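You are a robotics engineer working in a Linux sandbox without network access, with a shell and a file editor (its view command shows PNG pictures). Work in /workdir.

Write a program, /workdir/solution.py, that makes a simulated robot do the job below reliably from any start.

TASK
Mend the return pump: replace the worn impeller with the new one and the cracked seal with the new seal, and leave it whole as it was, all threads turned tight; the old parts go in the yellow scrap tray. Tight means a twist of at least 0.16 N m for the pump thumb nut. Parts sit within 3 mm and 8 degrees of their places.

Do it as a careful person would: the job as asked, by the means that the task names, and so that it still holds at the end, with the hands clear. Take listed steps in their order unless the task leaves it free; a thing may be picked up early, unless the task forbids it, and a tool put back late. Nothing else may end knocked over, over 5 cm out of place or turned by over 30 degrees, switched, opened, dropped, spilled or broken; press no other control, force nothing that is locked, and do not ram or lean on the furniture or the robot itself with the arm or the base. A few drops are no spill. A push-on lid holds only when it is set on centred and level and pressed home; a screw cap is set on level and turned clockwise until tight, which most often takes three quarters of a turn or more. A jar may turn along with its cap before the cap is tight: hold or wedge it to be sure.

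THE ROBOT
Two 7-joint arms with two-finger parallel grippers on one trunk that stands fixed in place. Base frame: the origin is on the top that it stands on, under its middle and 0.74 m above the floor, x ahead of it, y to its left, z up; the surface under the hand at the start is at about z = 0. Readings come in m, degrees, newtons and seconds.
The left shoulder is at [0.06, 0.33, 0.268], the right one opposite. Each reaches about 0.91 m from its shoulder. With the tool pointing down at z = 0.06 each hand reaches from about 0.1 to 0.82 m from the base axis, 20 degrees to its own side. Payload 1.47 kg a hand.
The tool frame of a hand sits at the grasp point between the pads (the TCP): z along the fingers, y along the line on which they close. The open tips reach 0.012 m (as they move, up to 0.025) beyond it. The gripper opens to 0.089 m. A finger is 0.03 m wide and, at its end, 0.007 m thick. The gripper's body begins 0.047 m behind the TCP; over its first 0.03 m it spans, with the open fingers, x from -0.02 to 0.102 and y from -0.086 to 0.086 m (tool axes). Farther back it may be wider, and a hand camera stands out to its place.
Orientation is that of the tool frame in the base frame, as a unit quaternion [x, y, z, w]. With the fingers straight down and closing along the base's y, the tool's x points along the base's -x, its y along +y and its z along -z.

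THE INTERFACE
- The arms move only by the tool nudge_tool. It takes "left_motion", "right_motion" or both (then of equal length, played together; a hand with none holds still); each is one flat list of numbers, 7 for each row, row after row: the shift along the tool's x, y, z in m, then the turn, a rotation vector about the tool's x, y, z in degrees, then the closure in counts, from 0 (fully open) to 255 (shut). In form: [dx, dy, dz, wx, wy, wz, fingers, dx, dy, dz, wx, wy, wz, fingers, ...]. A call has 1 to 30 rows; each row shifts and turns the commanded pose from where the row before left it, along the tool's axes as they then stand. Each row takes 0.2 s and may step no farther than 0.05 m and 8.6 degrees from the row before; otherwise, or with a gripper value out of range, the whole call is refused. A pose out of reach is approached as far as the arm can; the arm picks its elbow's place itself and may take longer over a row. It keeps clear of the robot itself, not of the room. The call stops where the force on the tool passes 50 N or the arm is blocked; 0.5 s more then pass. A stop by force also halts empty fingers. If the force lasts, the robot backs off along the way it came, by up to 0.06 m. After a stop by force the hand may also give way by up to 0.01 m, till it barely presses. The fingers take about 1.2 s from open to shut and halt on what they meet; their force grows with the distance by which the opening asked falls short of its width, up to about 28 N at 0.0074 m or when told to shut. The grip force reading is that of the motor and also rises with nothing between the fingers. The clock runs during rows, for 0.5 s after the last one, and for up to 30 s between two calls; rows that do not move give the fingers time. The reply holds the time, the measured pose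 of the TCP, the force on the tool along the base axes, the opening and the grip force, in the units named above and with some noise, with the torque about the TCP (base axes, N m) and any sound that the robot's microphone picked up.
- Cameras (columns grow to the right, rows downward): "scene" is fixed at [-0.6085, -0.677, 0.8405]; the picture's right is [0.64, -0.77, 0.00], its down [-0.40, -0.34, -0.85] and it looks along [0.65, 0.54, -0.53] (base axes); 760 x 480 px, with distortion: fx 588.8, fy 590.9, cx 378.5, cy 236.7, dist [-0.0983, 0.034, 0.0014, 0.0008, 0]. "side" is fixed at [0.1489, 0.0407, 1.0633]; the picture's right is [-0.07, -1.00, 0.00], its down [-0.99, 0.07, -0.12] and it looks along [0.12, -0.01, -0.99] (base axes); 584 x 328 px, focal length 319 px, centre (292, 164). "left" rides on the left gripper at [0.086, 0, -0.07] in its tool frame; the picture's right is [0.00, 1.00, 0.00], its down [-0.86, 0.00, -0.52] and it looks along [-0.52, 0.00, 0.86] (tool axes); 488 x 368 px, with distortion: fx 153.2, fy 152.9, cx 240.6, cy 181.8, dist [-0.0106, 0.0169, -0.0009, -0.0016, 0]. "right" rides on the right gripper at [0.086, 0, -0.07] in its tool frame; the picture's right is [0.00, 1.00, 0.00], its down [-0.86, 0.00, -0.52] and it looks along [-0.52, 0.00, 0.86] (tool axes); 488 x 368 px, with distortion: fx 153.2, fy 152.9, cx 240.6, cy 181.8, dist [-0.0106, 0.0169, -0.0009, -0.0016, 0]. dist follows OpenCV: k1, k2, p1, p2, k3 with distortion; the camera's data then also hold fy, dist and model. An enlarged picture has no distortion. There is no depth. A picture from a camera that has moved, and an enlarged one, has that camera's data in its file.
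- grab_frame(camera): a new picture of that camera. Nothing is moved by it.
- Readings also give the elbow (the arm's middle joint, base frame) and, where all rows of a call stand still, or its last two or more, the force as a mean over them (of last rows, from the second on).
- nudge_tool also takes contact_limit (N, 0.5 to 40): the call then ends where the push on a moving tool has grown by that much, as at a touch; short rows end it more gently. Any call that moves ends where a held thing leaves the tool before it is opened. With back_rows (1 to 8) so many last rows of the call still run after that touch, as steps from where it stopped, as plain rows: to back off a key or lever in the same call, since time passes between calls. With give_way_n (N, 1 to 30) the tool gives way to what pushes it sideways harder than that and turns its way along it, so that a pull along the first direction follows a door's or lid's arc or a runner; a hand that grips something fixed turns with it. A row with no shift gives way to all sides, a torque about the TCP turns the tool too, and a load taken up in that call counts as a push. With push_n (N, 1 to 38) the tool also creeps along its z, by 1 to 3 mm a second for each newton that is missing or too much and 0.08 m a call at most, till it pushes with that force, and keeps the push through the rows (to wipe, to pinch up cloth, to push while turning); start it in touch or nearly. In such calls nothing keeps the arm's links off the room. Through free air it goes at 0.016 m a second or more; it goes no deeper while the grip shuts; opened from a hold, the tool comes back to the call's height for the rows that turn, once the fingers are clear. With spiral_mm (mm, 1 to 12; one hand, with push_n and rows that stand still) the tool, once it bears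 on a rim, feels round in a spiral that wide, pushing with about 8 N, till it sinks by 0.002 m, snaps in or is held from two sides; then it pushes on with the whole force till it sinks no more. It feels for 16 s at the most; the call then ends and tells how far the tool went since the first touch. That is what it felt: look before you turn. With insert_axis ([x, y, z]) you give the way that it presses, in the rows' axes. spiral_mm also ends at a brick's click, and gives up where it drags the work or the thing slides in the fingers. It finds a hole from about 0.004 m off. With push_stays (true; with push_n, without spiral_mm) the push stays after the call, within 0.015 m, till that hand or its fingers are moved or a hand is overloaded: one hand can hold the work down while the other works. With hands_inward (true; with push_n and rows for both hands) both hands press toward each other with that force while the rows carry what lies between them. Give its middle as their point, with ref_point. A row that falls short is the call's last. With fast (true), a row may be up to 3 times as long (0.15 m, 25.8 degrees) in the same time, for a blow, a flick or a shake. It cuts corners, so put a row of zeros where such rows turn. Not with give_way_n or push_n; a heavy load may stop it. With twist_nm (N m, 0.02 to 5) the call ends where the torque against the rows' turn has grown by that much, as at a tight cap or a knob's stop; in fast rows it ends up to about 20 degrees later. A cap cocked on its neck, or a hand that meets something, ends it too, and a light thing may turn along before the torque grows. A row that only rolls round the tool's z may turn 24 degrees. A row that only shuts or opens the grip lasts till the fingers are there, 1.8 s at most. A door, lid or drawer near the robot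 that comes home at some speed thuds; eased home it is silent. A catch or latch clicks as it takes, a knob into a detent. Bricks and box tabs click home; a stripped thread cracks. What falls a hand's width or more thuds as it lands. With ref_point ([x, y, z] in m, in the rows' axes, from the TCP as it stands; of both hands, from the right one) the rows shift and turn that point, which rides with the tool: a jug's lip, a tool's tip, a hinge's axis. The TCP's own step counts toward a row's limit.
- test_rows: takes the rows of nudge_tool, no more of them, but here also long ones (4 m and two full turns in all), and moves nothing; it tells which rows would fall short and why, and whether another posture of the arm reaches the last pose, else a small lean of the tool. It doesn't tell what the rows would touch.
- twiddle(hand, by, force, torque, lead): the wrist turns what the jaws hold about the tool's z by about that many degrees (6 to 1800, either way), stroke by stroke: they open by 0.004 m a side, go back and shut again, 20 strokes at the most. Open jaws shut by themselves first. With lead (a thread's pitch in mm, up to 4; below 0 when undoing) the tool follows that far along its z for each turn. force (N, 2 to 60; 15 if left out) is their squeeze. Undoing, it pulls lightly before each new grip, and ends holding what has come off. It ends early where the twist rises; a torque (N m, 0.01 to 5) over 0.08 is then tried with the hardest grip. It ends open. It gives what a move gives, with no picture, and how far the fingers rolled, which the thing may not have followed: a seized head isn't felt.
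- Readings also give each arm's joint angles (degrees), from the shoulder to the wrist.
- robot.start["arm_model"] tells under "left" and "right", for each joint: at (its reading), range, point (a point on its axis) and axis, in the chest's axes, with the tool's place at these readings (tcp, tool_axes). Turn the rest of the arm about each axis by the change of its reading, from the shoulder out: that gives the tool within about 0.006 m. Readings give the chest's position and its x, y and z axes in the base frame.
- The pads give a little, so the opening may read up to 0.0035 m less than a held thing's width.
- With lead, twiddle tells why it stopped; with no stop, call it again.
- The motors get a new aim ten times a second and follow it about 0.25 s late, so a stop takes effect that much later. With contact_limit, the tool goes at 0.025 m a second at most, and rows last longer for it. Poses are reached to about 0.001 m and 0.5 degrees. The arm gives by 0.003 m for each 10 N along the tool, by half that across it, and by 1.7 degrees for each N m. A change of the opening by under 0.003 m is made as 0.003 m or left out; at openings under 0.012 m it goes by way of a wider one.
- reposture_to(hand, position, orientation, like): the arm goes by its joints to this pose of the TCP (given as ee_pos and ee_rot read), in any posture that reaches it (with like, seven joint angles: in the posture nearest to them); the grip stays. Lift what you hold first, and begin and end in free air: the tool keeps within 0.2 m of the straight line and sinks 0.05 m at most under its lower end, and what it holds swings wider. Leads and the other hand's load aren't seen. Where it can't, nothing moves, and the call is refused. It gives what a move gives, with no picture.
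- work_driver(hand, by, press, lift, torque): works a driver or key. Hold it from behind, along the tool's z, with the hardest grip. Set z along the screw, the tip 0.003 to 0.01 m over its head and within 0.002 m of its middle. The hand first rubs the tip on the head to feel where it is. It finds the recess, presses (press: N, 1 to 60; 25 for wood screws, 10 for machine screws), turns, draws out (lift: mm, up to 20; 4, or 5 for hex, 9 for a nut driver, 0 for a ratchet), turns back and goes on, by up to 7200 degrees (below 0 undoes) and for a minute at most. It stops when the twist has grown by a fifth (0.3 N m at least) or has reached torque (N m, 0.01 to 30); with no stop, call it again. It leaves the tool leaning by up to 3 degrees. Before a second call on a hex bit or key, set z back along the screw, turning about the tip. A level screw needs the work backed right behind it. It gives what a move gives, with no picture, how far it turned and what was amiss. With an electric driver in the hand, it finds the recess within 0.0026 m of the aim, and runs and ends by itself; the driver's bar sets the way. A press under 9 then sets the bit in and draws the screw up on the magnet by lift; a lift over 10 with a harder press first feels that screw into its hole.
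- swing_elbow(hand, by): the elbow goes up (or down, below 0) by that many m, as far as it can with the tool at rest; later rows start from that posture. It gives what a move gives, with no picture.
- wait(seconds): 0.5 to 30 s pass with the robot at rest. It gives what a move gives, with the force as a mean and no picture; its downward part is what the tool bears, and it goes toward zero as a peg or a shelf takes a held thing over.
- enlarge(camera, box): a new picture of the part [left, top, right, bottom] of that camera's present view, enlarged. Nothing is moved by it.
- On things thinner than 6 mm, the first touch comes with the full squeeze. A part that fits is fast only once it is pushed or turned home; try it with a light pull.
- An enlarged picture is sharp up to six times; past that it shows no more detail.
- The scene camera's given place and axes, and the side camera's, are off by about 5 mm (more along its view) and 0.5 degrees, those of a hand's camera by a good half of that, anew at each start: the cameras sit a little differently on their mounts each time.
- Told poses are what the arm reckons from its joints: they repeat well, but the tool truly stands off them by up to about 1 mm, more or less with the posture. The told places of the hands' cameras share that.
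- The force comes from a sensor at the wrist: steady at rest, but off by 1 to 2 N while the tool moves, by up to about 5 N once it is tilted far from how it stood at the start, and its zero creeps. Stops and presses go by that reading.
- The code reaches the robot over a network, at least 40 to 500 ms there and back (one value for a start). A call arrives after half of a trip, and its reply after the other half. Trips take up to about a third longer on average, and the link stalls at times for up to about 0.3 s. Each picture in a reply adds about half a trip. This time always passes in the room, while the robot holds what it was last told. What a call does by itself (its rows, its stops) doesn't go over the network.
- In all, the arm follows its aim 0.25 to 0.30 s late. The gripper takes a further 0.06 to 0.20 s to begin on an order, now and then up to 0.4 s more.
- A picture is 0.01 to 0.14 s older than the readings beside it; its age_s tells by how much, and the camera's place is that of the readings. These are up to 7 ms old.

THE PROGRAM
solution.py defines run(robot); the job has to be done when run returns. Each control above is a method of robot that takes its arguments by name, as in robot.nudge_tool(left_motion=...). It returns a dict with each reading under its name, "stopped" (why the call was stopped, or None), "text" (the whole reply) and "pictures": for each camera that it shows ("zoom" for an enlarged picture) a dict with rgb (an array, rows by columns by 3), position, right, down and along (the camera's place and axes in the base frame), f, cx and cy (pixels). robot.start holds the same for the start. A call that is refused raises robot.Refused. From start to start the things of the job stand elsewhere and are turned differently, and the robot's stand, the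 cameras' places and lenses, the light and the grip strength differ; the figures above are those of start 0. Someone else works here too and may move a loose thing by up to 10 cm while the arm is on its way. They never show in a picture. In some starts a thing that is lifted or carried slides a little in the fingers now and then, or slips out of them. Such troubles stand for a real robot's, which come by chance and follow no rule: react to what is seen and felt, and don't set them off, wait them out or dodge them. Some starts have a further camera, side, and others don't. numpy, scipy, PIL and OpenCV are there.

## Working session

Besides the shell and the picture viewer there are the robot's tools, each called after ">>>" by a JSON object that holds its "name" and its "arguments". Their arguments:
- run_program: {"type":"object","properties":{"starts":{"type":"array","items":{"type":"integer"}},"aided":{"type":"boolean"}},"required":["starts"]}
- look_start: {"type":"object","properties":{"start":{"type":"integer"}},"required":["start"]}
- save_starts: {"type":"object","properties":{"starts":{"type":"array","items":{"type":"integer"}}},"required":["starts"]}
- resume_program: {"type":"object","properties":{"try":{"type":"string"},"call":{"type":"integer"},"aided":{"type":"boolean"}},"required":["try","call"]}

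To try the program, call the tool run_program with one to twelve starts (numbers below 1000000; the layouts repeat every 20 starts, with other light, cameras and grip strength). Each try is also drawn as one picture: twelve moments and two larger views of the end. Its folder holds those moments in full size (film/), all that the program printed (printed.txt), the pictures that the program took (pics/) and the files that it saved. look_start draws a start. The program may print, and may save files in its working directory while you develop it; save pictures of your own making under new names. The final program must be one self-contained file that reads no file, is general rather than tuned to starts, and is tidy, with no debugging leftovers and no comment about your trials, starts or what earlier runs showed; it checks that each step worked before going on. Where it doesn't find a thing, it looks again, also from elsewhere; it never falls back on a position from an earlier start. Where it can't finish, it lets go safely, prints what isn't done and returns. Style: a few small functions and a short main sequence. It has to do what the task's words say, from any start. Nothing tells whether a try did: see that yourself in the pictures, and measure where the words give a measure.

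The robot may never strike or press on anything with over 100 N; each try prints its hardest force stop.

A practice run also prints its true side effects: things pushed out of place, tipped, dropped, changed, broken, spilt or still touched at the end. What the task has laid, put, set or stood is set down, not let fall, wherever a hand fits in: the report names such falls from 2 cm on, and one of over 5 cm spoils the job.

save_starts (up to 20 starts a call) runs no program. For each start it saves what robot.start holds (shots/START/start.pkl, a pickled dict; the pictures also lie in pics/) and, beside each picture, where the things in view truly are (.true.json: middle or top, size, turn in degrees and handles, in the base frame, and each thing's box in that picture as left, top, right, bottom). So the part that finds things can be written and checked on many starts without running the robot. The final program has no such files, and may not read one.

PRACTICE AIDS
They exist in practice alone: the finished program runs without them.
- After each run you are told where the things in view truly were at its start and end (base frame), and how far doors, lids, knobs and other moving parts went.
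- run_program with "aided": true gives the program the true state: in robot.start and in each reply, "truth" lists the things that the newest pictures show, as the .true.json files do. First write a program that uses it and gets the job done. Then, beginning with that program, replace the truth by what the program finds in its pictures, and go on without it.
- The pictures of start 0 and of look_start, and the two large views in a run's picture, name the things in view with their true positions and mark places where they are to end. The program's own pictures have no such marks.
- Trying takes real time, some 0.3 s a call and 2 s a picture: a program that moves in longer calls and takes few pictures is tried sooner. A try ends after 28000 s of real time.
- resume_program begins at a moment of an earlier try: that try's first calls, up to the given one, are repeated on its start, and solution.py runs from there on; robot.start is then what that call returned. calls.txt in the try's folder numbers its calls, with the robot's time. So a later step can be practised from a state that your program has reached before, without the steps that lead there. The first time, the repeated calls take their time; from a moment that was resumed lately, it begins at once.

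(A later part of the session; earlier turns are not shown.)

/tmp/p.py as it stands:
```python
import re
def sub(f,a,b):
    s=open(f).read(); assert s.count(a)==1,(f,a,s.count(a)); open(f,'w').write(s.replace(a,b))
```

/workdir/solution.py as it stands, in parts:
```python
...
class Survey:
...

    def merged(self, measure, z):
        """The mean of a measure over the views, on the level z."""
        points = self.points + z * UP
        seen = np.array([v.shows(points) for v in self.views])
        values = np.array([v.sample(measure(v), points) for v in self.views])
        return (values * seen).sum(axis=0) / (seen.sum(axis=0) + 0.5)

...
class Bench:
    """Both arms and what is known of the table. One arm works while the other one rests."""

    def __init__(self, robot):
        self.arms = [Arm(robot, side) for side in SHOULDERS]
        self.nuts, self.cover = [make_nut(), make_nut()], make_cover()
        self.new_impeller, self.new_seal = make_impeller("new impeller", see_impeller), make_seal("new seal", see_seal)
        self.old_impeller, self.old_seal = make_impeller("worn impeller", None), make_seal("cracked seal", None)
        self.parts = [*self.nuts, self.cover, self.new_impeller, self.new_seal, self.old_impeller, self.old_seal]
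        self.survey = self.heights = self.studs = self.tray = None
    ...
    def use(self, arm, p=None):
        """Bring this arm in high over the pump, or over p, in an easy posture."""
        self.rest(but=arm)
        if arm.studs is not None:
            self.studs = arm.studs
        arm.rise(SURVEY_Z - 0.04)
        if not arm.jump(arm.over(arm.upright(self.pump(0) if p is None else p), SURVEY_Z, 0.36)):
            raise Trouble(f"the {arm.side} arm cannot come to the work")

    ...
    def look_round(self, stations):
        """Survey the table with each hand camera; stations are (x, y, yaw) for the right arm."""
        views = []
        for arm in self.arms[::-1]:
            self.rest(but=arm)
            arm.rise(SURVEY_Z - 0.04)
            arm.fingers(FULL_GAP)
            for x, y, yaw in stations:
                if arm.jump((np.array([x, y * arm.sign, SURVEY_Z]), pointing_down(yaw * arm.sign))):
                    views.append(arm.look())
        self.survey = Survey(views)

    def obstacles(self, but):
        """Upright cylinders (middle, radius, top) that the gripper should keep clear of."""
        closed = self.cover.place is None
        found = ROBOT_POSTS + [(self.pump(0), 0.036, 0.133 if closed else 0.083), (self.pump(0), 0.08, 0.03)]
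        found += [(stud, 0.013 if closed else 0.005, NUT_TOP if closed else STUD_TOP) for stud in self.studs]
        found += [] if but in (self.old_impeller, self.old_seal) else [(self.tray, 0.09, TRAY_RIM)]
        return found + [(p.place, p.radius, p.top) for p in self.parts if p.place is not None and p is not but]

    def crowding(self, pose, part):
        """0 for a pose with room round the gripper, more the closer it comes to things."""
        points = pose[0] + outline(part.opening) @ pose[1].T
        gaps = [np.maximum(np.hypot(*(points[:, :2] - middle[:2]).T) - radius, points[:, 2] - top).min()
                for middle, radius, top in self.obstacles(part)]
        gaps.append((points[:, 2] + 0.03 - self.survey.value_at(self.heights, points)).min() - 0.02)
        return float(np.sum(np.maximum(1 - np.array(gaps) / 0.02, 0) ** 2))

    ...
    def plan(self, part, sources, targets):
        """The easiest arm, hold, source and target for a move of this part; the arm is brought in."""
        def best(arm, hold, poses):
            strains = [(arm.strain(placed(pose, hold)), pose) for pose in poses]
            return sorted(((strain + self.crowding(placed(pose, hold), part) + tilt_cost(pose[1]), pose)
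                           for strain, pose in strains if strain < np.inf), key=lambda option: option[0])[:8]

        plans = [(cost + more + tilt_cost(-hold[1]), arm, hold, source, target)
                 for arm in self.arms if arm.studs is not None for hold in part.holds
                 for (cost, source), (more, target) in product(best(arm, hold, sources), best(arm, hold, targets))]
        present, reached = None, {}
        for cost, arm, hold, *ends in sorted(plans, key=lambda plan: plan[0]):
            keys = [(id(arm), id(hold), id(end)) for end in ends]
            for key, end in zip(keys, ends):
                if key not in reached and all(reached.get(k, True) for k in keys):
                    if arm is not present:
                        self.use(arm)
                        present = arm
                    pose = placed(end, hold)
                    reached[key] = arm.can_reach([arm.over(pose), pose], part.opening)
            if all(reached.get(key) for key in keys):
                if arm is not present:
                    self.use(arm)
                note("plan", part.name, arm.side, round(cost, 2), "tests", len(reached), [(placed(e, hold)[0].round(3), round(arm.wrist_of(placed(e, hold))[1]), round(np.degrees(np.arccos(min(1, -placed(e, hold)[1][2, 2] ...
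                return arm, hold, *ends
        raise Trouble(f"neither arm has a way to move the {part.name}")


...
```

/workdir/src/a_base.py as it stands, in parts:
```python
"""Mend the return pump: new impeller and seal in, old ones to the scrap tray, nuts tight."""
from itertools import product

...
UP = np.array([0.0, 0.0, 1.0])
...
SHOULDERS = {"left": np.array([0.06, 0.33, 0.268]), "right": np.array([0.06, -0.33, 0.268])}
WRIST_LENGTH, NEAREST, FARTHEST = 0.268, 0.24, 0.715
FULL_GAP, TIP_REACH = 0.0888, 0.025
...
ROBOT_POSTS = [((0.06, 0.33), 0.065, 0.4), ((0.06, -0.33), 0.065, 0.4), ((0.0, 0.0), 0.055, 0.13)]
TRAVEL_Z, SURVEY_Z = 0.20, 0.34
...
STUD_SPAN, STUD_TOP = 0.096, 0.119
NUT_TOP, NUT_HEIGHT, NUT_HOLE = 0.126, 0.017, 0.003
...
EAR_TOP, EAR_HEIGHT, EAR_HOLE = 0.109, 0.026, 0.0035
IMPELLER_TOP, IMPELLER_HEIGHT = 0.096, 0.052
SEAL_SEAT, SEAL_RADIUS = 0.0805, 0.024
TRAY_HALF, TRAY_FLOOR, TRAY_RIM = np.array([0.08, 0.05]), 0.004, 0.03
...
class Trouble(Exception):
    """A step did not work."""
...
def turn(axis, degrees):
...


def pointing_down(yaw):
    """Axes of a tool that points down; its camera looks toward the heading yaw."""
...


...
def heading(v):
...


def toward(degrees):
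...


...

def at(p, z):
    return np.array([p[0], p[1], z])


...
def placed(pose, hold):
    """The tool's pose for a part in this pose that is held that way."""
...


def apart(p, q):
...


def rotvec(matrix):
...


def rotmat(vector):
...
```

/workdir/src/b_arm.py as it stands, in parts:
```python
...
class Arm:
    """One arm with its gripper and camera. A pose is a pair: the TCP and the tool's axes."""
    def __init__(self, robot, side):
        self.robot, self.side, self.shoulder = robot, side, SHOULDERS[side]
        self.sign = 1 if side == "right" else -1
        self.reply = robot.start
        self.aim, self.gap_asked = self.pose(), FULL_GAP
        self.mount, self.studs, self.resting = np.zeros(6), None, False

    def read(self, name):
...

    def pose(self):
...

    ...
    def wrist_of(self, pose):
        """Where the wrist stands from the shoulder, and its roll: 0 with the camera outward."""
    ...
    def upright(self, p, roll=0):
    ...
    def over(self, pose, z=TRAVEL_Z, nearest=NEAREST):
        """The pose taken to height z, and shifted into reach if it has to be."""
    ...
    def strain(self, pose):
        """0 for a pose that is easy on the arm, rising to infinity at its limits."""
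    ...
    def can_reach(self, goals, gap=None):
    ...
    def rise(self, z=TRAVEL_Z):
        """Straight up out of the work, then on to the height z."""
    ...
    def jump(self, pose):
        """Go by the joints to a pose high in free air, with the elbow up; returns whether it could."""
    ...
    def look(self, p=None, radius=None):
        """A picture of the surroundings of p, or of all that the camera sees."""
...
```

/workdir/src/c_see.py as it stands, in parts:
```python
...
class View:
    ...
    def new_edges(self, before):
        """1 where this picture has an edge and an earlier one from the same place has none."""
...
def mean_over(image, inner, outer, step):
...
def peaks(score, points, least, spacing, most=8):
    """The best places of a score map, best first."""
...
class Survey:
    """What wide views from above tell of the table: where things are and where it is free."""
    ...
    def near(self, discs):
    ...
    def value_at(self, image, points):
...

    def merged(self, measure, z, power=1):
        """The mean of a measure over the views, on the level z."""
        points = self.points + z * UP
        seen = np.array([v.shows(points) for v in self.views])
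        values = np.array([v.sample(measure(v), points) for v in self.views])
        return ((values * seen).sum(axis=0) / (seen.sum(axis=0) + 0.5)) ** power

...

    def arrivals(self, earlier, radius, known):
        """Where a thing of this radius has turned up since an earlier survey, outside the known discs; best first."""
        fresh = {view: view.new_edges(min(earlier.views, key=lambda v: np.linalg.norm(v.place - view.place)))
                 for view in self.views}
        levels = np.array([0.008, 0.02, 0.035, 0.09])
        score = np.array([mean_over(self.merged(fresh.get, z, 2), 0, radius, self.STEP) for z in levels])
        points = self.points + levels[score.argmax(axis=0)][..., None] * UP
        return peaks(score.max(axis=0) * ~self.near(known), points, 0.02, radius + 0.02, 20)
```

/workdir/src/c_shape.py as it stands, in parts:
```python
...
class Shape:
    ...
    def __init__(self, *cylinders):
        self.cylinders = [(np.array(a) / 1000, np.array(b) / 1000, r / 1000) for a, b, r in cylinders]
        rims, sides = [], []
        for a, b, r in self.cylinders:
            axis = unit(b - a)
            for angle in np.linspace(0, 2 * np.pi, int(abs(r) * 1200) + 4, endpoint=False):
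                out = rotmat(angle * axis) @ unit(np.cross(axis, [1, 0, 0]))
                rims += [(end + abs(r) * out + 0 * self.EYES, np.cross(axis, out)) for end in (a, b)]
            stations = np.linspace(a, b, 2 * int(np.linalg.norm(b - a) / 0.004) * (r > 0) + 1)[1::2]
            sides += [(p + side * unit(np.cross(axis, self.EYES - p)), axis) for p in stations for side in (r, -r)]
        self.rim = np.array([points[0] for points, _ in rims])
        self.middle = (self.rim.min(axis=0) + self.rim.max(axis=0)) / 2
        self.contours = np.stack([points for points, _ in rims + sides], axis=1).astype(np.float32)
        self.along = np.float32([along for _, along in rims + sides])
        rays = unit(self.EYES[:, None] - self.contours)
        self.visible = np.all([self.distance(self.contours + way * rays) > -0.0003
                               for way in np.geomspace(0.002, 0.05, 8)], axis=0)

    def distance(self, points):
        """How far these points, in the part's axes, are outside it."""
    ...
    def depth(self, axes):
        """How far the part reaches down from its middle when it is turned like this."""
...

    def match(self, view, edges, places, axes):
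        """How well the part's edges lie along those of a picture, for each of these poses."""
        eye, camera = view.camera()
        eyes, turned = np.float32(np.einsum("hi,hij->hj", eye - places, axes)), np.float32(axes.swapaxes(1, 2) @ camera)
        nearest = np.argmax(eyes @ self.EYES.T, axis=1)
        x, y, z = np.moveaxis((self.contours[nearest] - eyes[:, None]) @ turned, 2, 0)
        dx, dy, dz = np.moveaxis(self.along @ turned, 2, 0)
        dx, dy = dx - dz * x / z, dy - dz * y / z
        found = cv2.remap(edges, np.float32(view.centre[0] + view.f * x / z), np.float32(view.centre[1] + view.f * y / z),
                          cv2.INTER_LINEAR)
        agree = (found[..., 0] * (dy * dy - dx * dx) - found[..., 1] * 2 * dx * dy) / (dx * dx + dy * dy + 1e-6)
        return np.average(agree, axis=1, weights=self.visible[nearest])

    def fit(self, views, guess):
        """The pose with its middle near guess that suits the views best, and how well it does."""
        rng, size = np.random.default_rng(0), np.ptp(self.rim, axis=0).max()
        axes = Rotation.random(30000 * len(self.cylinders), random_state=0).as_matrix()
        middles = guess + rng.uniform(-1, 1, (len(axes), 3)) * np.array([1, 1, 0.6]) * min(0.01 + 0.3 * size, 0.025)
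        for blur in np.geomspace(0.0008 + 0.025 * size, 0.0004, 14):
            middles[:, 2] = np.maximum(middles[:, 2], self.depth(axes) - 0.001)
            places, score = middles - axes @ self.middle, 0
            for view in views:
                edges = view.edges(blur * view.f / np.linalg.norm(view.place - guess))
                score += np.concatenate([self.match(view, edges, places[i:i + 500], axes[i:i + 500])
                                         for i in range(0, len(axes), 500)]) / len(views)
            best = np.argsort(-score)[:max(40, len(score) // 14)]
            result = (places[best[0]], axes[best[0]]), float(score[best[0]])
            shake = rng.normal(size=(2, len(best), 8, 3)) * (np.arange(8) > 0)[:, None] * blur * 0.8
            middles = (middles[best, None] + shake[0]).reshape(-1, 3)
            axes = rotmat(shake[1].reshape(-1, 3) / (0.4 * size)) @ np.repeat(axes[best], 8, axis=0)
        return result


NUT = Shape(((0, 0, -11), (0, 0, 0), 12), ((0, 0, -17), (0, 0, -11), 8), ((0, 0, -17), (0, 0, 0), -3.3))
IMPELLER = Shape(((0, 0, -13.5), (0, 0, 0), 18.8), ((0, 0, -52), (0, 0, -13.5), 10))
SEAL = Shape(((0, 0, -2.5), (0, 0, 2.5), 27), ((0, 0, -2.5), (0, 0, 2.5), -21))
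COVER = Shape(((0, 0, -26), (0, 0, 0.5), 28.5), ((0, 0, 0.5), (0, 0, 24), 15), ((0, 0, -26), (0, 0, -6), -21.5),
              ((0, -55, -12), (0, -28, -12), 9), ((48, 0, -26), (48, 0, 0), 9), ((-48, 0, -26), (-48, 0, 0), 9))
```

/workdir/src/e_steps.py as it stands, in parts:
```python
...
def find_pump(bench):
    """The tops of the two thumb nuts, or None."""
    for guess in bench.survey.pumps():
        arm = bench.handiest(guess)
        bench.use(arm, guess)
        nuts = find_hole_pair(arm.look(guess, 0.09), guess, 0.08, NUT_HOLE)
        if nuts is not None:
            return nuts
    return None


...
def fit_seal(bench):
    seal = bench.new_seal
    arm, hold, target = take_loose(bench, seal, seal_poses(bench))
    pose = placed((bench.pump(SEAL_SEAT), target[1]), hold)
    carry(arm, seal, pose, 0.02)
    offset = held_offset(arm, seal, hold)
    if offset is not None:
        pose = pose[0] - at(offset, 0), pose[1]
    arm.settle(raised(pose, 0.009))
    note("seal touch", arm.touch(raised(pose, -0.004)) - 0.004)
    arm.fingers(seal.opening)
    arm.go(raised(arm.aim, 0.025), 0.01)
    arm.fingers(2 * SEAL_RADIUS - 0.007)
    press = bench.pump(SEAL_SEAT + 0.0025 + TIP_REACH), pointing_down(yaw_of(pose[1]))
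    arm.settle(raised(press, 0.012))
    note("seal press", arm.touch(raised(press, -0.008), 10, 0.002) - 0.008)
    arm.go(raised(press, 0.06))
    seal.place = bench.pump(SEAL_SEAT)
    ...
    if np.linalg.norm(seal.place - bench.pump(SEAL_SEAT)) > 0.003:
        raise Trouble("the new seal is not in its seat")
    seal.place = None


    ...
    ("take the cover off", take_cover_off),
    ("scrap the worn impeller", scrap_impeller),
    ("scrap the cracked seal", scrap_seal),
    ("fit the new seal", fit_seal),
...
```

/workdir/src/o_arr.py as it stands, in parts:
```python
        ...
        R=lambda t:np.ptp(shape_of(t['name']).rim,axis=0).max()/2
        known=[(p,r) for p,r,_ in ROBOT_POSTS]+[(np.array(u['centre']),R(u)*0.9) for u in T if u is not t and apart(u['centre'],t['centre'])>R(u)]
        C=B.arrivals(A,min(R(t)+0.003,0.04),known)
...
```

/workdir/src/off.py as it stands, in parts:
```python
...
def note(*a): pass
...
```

View /workdir/v/a.png

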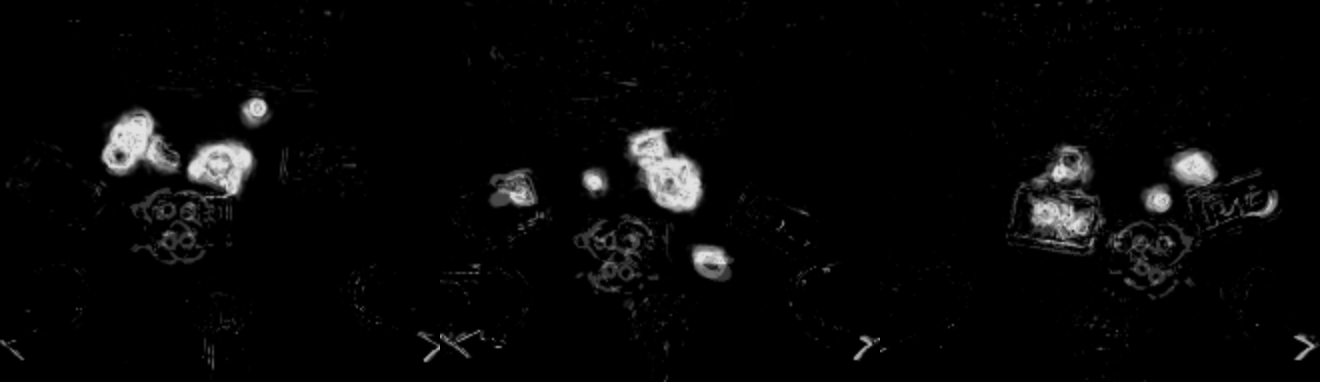

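```bash
cd /workdir; mkdir -p old; cp -r src old/src_030; cat > /tmp/e.py <<'E'
exec(open('/tmp/p.py').read())
s=open('src/c_see.py').read()
s=s.replace('''    def merged(self, measure, z, power=1):''','''    def merged(self, measure, z):''').replace("return ((values * seen).sum(axis=0) / (seen.sum(axis=0) + 0.5)) ** power","return (values * seen).sum(axis=0) / (seen.sum(axis=0) + 0.5)")
s=s[:s.index('    def arrivals(')]
s+='''    def arrivals(self, earlier, radius, known):
        """Where a thing of this radius has turned up since an earlier survey, outside the known discs; best first."""
        fresh = {view: view.new_edges(min(earlier.views, key=lambda v: np.linalg.norm(v.place - view.place)))
                 for view in self.views}
        levels, unknown = np.array([0.008, 0.02, 0.035, 0.09]), ~self.near(known)
        score = np.array([mean_over(self.merged(fresh.get, z) ** 2 * unknown, 0, radius, self.STEP) for z in levels])
        return peaks(score.max(axis=0), self.points + levels[score.argmax(axis=0)][..., None] * UP, 0.01, radius + 0.02, 5)
'''
open('src/c_see.py','w').write(s)
sub('src/c_shape.py','''        middles = guess + rng.uniform(-1, 1, (len(axes), 3)) * np.array([1, 1, 0.6]) * min(0.01 + 0.3 * size, 0.025)
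        for blur in np.geomspace(0.0008 + 0.025 * size, 0.0004, 14):''','''        middles = guess + rng.uniform([-1, -1, -0.7], 1, (len(axes), 3)) * min(0.01 + 0.6 * self.radius, 0.026)
        for blur in np.geomspace(0.0008 + 0.05 * self.radius, 0.0004, 14):''')
sub('src/c_shape.py','''        rng, size = np.random.default_rng(0), np.ptp(self.rim, axis=0).max()
''','''        rng = np.random.default_rng(0)
''')
sub('src/c_shape.py','(0.4 * size)','(0.8 * self.radius)')
sub('src/c_shape.py','''        self.middle = (self.rim.min(axis=0) + self.rim.max(axis=0)) / 2
''','''        self.middle, self.radius = (self.rim.min(axis=0) + self.rim.max(axis=0)) / 2, np.ptp(self.rim, axis=0).max() / 2
''')
sub('src/c_shape.py','''    def match(self''','''    def lying(self, spot, axes):
        """The pose of the part when it rests on this spot, turned like this."""
        return spot + self.depth(axes) * UP - axes @ self.middle, axes

    def match(self''')
sub('src/o_arr.py','R(u)*0.9','R(u)+0.012')
sub('src/o_arr.py','''        k=min(''','''        if not C: continue
        k=min(''')
sub('src/a_base.py','from itertools import product','from collections import namedtuple\nfrom itertools import product')
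sub('src/a_base.py','''def at(p, z):''','''def tilt_of(axes):
    return float(np.degrees(np.arccos(np.clip(axes[2, 2], -1, 1))))


def at(p, z):''')
sub('src/b_arm.py','''        self.mount, self.studs, self.resting = np.zeros(6), None, False''','''        self.mount, self.studs, self.resting, self.load = np.zeros(6), None, False, None''')
E
python3 /tmp/e.py; python3 src/o_arr.py 'runs/030_*'
cat > src/d_bench.py <<'E'


# ---------------------------------------------------------------- the parts

# The tool's pose in a part's own axes, the width that it grips and the opening that it comes with.
Hold = namedtuple("Hold", "tcp axes width opening")


def hold_at(tips, lean, yaw, width, opening):
    axes = turn("y", lean) @ pointing_down(yaw)
    return Hold(np.array(tips) - TIP_REACH * axes[:, 2], axes, width, opening)


NUT_HOLDS = [hold_at([0, 0, -0.0115], 0, 0, 0.024, 0.031)]
COVER_HOLDS = [hold_at([0, 0, 0.008], 0, yaw, 0.03, 0.044) for yaw in (90, -90)]
IMPELLER_HOLDS = [hold_at([0, 0, -0.0125 + abs(lean) * 0.0002], lean, 0, 0.037, 0.05) for lean in (0, 15, -15, 28, -28)]
SEAL_HOLDS = [hold_at([0.021, 0, -0.0013], 7, yaw, 0.009, 0.018) for yaw in (90, -90)]

# Where a fallen part can be taken: round pieces of it (middle, axis, width), in its own axes.
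NUT_HANDLES = [((0, 0, -0.0055), UP, 0.024)]
IMPELLER_HANDLES = [((0, 0, -0.007), UP, 0.037)]
COVER_HANDLES = [((0, 0, 0.015), UP, 0.03), ((0, -0.047, -0.012), toward(90), 0.018),
                 ((0.048, 0, -0.013), UP, 0.018), ((-0.048, 0, -0.013), UP, 0.018)]
SEAL_HANDLES = [(0.022 * toward(angle), toward(angle + 90), 0.008) for angle in range(0, 360, 30)]


def outline(gap):
    """Points on the outside of the gripper, its camera and the wrist, in the tool's axes."""
    fingers = [(x, side * (gap / 2 + thick), z) for x in (-0.015, 0, 0.015) for side in (-1, 1)
               for thick, z in ((0, 0.025), (0.007, 0.025), (0, 0.012), (0.013, 0.012), (0, -0.005), (0.016, -0.005), (0.035, -0.03))]
    body = [(x, y, -0.047) for x in np.linspace(-0.03, 0.11, 8) for y in np.linspace(-0.07, 0.07, 7)]
    wrist = [0.05 * toward(angle) - z * UP for angle in range(0, 360, 60) for z in (0.1, 0.18, WRIST_LENGTH)]
    return np.array(fingers + body + wrist)


class Part:
    """A part of the pump. It has no pose while it is carried; while it is lost, its pose is a guess."""

    def __init__(self, name, shape, holds, handles, see=None):
        self.name, self.shape, self.holds, self.handles, self.see = name, shape, holds, handles, see
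        self.pose, self.seated, self.lost, self.tried = None, False, False, []

    def middle(self):
        return self.pose[0] + self.pose[1] @ self.shape.middle

    def bounds(self):
        """An upright cylinder round the part: middle, radius and top."""
        points = (self.shape.rim - self.shape.middle) @ self.pose[1].T
        return self.middle(), np.hypot(points[:, 0], points[:, 1]).max(), self.middle()[2] + points[:, 2].max()

    def stands(self):
        return tilt_of(self.pose[1]) < 1

    def place(self, pose):
        """Note a measured pose; a part that is all but upright is taken to be so."""
        origin, axes = pose
        if self.shape is SEAL and axes[2, 2] < 0:
            axes = axes @ turn("x", 180)
        self.pose, self.lost = (origin, turn("z", heading(axes[:, 0])) if tilt_of(axes) < 7 else axes), False

    def alike(self, pose):
        """The poses that are the same as this one for the part."""
        return [(pose[0], pose[1] @ turn("z", spin)) for spin in range(0, 1 if self.shape is COVER else 360, 15)]

    def any_holds(self):
        """Holds for the part as it lies: the jaws close level across a handle, the tool leaning either way."""
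        origin, axes = self.pose
        for (middle, axis, width), lean in product(self.handles, range(-30, 61, 15)):
            axis, opening = axes @ axis, width + 0.014
            for yaw in heading(axis) + np.arange(0, 360, 180 if abs(axis[2]) < 0.96 else 30):
                tool = pointing_down(yaw) @ turn("y", lean)
                tips = origin + axes @ middle + 0.007 * tool[:, 2]
                tips[2] = max(tips[2], 0.001 + 0.015 * abs(tool[2, 0]))
                hold = Hold(axes.T @ (tips - TIP_REACH * tool[:, 2] - origin), axes.T @ tool, width, opening)
                if self.shape is SEAL:
                    fits = lean == 0 and abs(axis[2]) < 0.2 and tips[2] > origin[2] - 0.009
                else:
                    fits = self.shape.distance(hold.tcp + outline(opening) @ hold.axes.T).min() > 0.002
                if fits:
                    yield hold

    def rightings(self, hold):
        """Axes that the part may be turned to in this hold: upright, or as near as turning about the jaws gets it."""
        turned = [self.pose[1] @ rotmat(np.radians(angle) * hold.axes[:, 1]) for angle in range(-90, 91, 15)]
        return [np.eye(3)] + sorted(turned, key=tilt_of)[:3]


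# ---------------------------------------------------------------- the workplace

class Bench:
    """Both arms and what is known of the table. One arm works while the other one rests."""

    def __init__(self, robot):
        self.arms = [Arm(robot, side) for side in SHOULDERS]
        self.nuts = [Part("thumb nut", NUT, NUT_HOLDS, NUT_HANDLES, see_nut) for _ in range(2)]
        self.cover = Part("cover", COVER, COVER_HOLDS, COVER_HANDLES, see_ears)
        self.new_impeller = Part("new impeller", IMPELLER, IMPELLER_HOLDS, IMPELLER_HANDLES, see_impeller)
        self.old_impeller = Part("worn impeller", IMPELLER, IMPELLER_HOLDS, IMPELLER_HANDLES)
        self.new_seal = Part("new seal", SEAL, SEAL_HOLDS, SEAL_HANDLES, see_seal)
        self.old_seal = Part("cracked seal", SEAL, SEAL_HOLDS, SEAL_HANDLES)
        self.parts = [*self.nuts, self.cover, self.old_impeller, self.old_seal, self.new_impeller, self.new_seal]
        self.survey = self.heights = self.studs = self.tray = self.tray_along = self.outlet = None

    def pump(self, z):
        return at(self.studs.mean(axis=0), z)

    def seat(self, part):
        """The part's pose in the pump, as the arm at work has measured it."""
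        axes = turn("z", heading(self.studs[1] - self.studs[0]) + (self.outlet or 0))
        if part in self.nuts:
            return self.studs[self.nuts.index(part)], axes
        return self.pump({COVER: EAR_TOP, IMPELLER: IMPELLER_TOP, SEAL: SEAL_SEAT}[part.shape]), axes

    def in_tray(self, part):
        offset = (part.middle() - self.tray) @ turn("z", heading(self.tray_along))
        return not part.seated and (abs(offset[:2]) < TRAY_HALF - 0.008).all() and offset[2] < 0.004

    def able(self):
        return [arm for arm in self.arms if arm.studs is not None] or self.arms

    def handiest(self, p):
        return min(self.able(), key=lambda arm: abs(apart(p, arm.shoulder) - 0.49))

    def rest(self, but=None):
        for arm in self.arms * 2:
            if arm is not but:
                arm.rest()

    def use(self, arm, p=None):
        """Bring this arm in high over the pump, or over p, in an easy posture."""
        self.rest(but=arm)
        if arm.studs is not None:
            self.studs = arm.studs
        arm.rise(SURVEY_Z - 0.04)
        if not arm.jump(arm.over(arm.upright(self.pump(0) if p is None else p), SURVEY_Z, 0.36)):
            raise Trouble(f"the {arm.side} arm cannot come to the work")
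        return arm

    def look_round(self, stations):
        """Survey the table with each hand camera; stations are (x, y, yaw) for the right arm."""
        views = []
        for arm in self.arms[::-1]:
            self.rest(but=arm)
            arm.rise(SURVEY_Z - 0.04)
            arm.fingers(FULL_GAP)
            for x, y, yaw in stations:
                if arm.jump((np.array([x, y * arm.sign, SURVEY_Z]), pointing_down(yaw * arm.sign))):
                    views.append(arm.look())
        return Survey(views, stations)

    def loose(self, but):
        return [part.bounds() for part in self.parts if not (part.pose is None or part.seated or part.lost or part is but)]

    def obstacles(self, but):
        """Upright cylinders (middle, radius, top) that the gripper should keep clear of."""
        closed = self.cover.seated
        found = ROBOT_POSTS + [(self.pump(0), 0.036, 0.133 if closed else 0.083), (self.pump(0), 0.08, 0.03)]
        found += [(stud, 0.013 if closed else 0.005, NUT_TOP if closed else STUD_TOP) for stud in self.studs]
        return found + self.loose(but) + ([(self.tray, 0.09, TRAY_RIM)] if but.see else [])

    def crowding(self, pose, hold, obstacles):
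        """0 for a pose with room round the gripper, more the closer it comes to things."""
        points = pose[0] + outline(hold.opening) @ pose[1].T
        gaps = [np.maximum(np.hypot(*(points[:, :2] - middle[:2]).T) - radius, points[:, 2] - top).min()
                for middle, radius, top in obstacles]
        gaps += [(points[:, 2] + 0.03 - self.survey.value_at(self.heights, points)).min() - 0.02,
                 points[len(points) // 2:, 2].min()]
        return float(np.sum(np.maximum(1 - np.array(gaps) / 0.02, 0) ** 2))

    def free_spots(self, part, most=2):
        """Places for putting a part by on the bare table, handy to the pump."""
        survey, pump = self.survey, self.pump(0)
        points, room = survey.points[::3, ::3], survey.room[::3, ::3] - part.shape.radius
        for middle, radius, top in self.obstacles(part) + [(self.tray, 0.09, TRAY_RIM)]:
            keep_off = radius + min(0.5 * top, 0.06) + part.shape.radius
            room = np.minimum(room, np.linalg.norm(points - at(middle, 0), axis=-1) - keep_off)
        way = np.array([survey.value_at(self.heights, pump + t * (points - pump)) for t in np.linspace(0, 1, 40)])
        reach = np.linalg.norm(points - at(self.handiest(pump).shoulder, 0), axis=-1)
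        score = 8 * np.minimum(room, 0.04) - np.linalg.norm(points - pump, axis=-1) - 2 * np.maximum(abs(reach - 0.48) - 0.12, 0)
        fit = (room > 0.012) & (way.max(axis=0) == 0) & (points[..., 0] > 0.1)
        return peaks(np.where(fit, score, -9), points, -8, 0.05, most)

    def parking(self, part, stances=(np.eye(3),), spots=None):
        """Poses for a part on the bare table, or on these spots, at every heading."""
        return [part.shape.lying(spot, turn("z", h) @ axes)
                for spot in spots or self.free_spots(part) for axes in stances for h in range(0, 360, 15)]

    def ranked(self, arm, part, hold, poses, upright):
        """The best of a part's poses for this arm and hold, with their costs."""
        def cost(pose, tool):
            again = sum(np.linalg.norm(tool[0] - p) + 0.02 * np.linalg.norm(rotvec(tool[1].T @ axes)) < 0.01 for p, axes in part.tried)
            return (arm.strain(tool) + 5 * (1 + tool[1][2, 2]) + self.crowding(tool, hold, obstacles) + 2 * again
                    + upright * tilt_of(pose[1]) / 5)

        obstacles, tools = self.obstacles(part), [placed(pose, hold) for pose in poses]
        return sorted(((cost(pose, tool), pose) for pose, tool in zip(poses, tools) if arm.strain(tool) < np.inf),
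                      key=lambda option: option[0])[:8]

    def plan(self, part, holds, sources, targets):
        """The easiest arm, hold, source and target for a move; targets gives the poses for a hold. The arm is brought in."""
        plans = []
        for arm, hold in product(self.able(), holds):
            picks = self.ranked(arm, part, hold, sources, False)
            puts = self.ranked(arm, part, hold, targets(hold), part.see is not None) if picks else []
            plans += [(cost + more, arm, hold, source, target) for (cost, source), (more, target) in product(picks, puts)]
        present, reached = None, {}
        for cost, arm, hold, *ends in sorted(plans, key=lambda plan: plan[0]):
            keys = [(id(arm), id(hold), id(end)) for end in ends]
            for key, end in zip(keys, ends):
                if key not in reached and all(reached.get(k, True) for k in keys):
                    present = arm if arm is present else self.use(arm)
                    reached[key] = arm.can_reach([arm.over(placed(end, hold)), placed(end, hold)], hold.opening)
            if all(reached.get(key) for key in keys):
                present = arm if arm is present else self.use(arm)
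                note("plan", part.name, arm.side, round(cost, 2), "tests", len(reached), [(placed(e, hold)[0].round(3).tolist(), round(arm.wrist_of(placed(e, hold))[1]), round(tilt_of(-placed(e, hold)[1])), round(tilt_of(e[1])), round(self.crowding(placed(e, hold), hold, self.obstacles(part)), 2)) for e in ends])  #D
                return arm, hold, *ends
        raise Trouble(f"neither arm has a way to move the {part.name}")
E
```

```text
_start1 new seal #3/5 [-283 -247   15]; impeller #1/5 [20 -3 74]; mp cover #0/5 [ 20 -14 -17]; humb nut #0/5 [  7 -11  -3]; humb nut #0/5 [ 4  2 -1]; impeller #0/5 [  1 -23  20]; ked seal #0/5 [-6 -1  5]
_start4 new seal #0/5 [ -2   3 -19]; impeller #0/5 [ 7  1 -8]; mp cover #0/5 [  4   3 -13]; humb nut #0/5 [ 3  0 -4]; humb nut #0/5 [-9  1 -4]; impeller #0/5 [ 3 -9  5]
_start8 new seal #0/5 [-14 -11   0]; impeller #0/5 [ 4  5 -8]; mp cover #0/5 [ -3  10 -41]; humb nut #1/5 [-150 -159   78]; humb nut #0/5 [-1 -1 -1]; impeller #3/5 [ -32 -116   62]; ked seal #0/5 [ 4 -8 -6]
```

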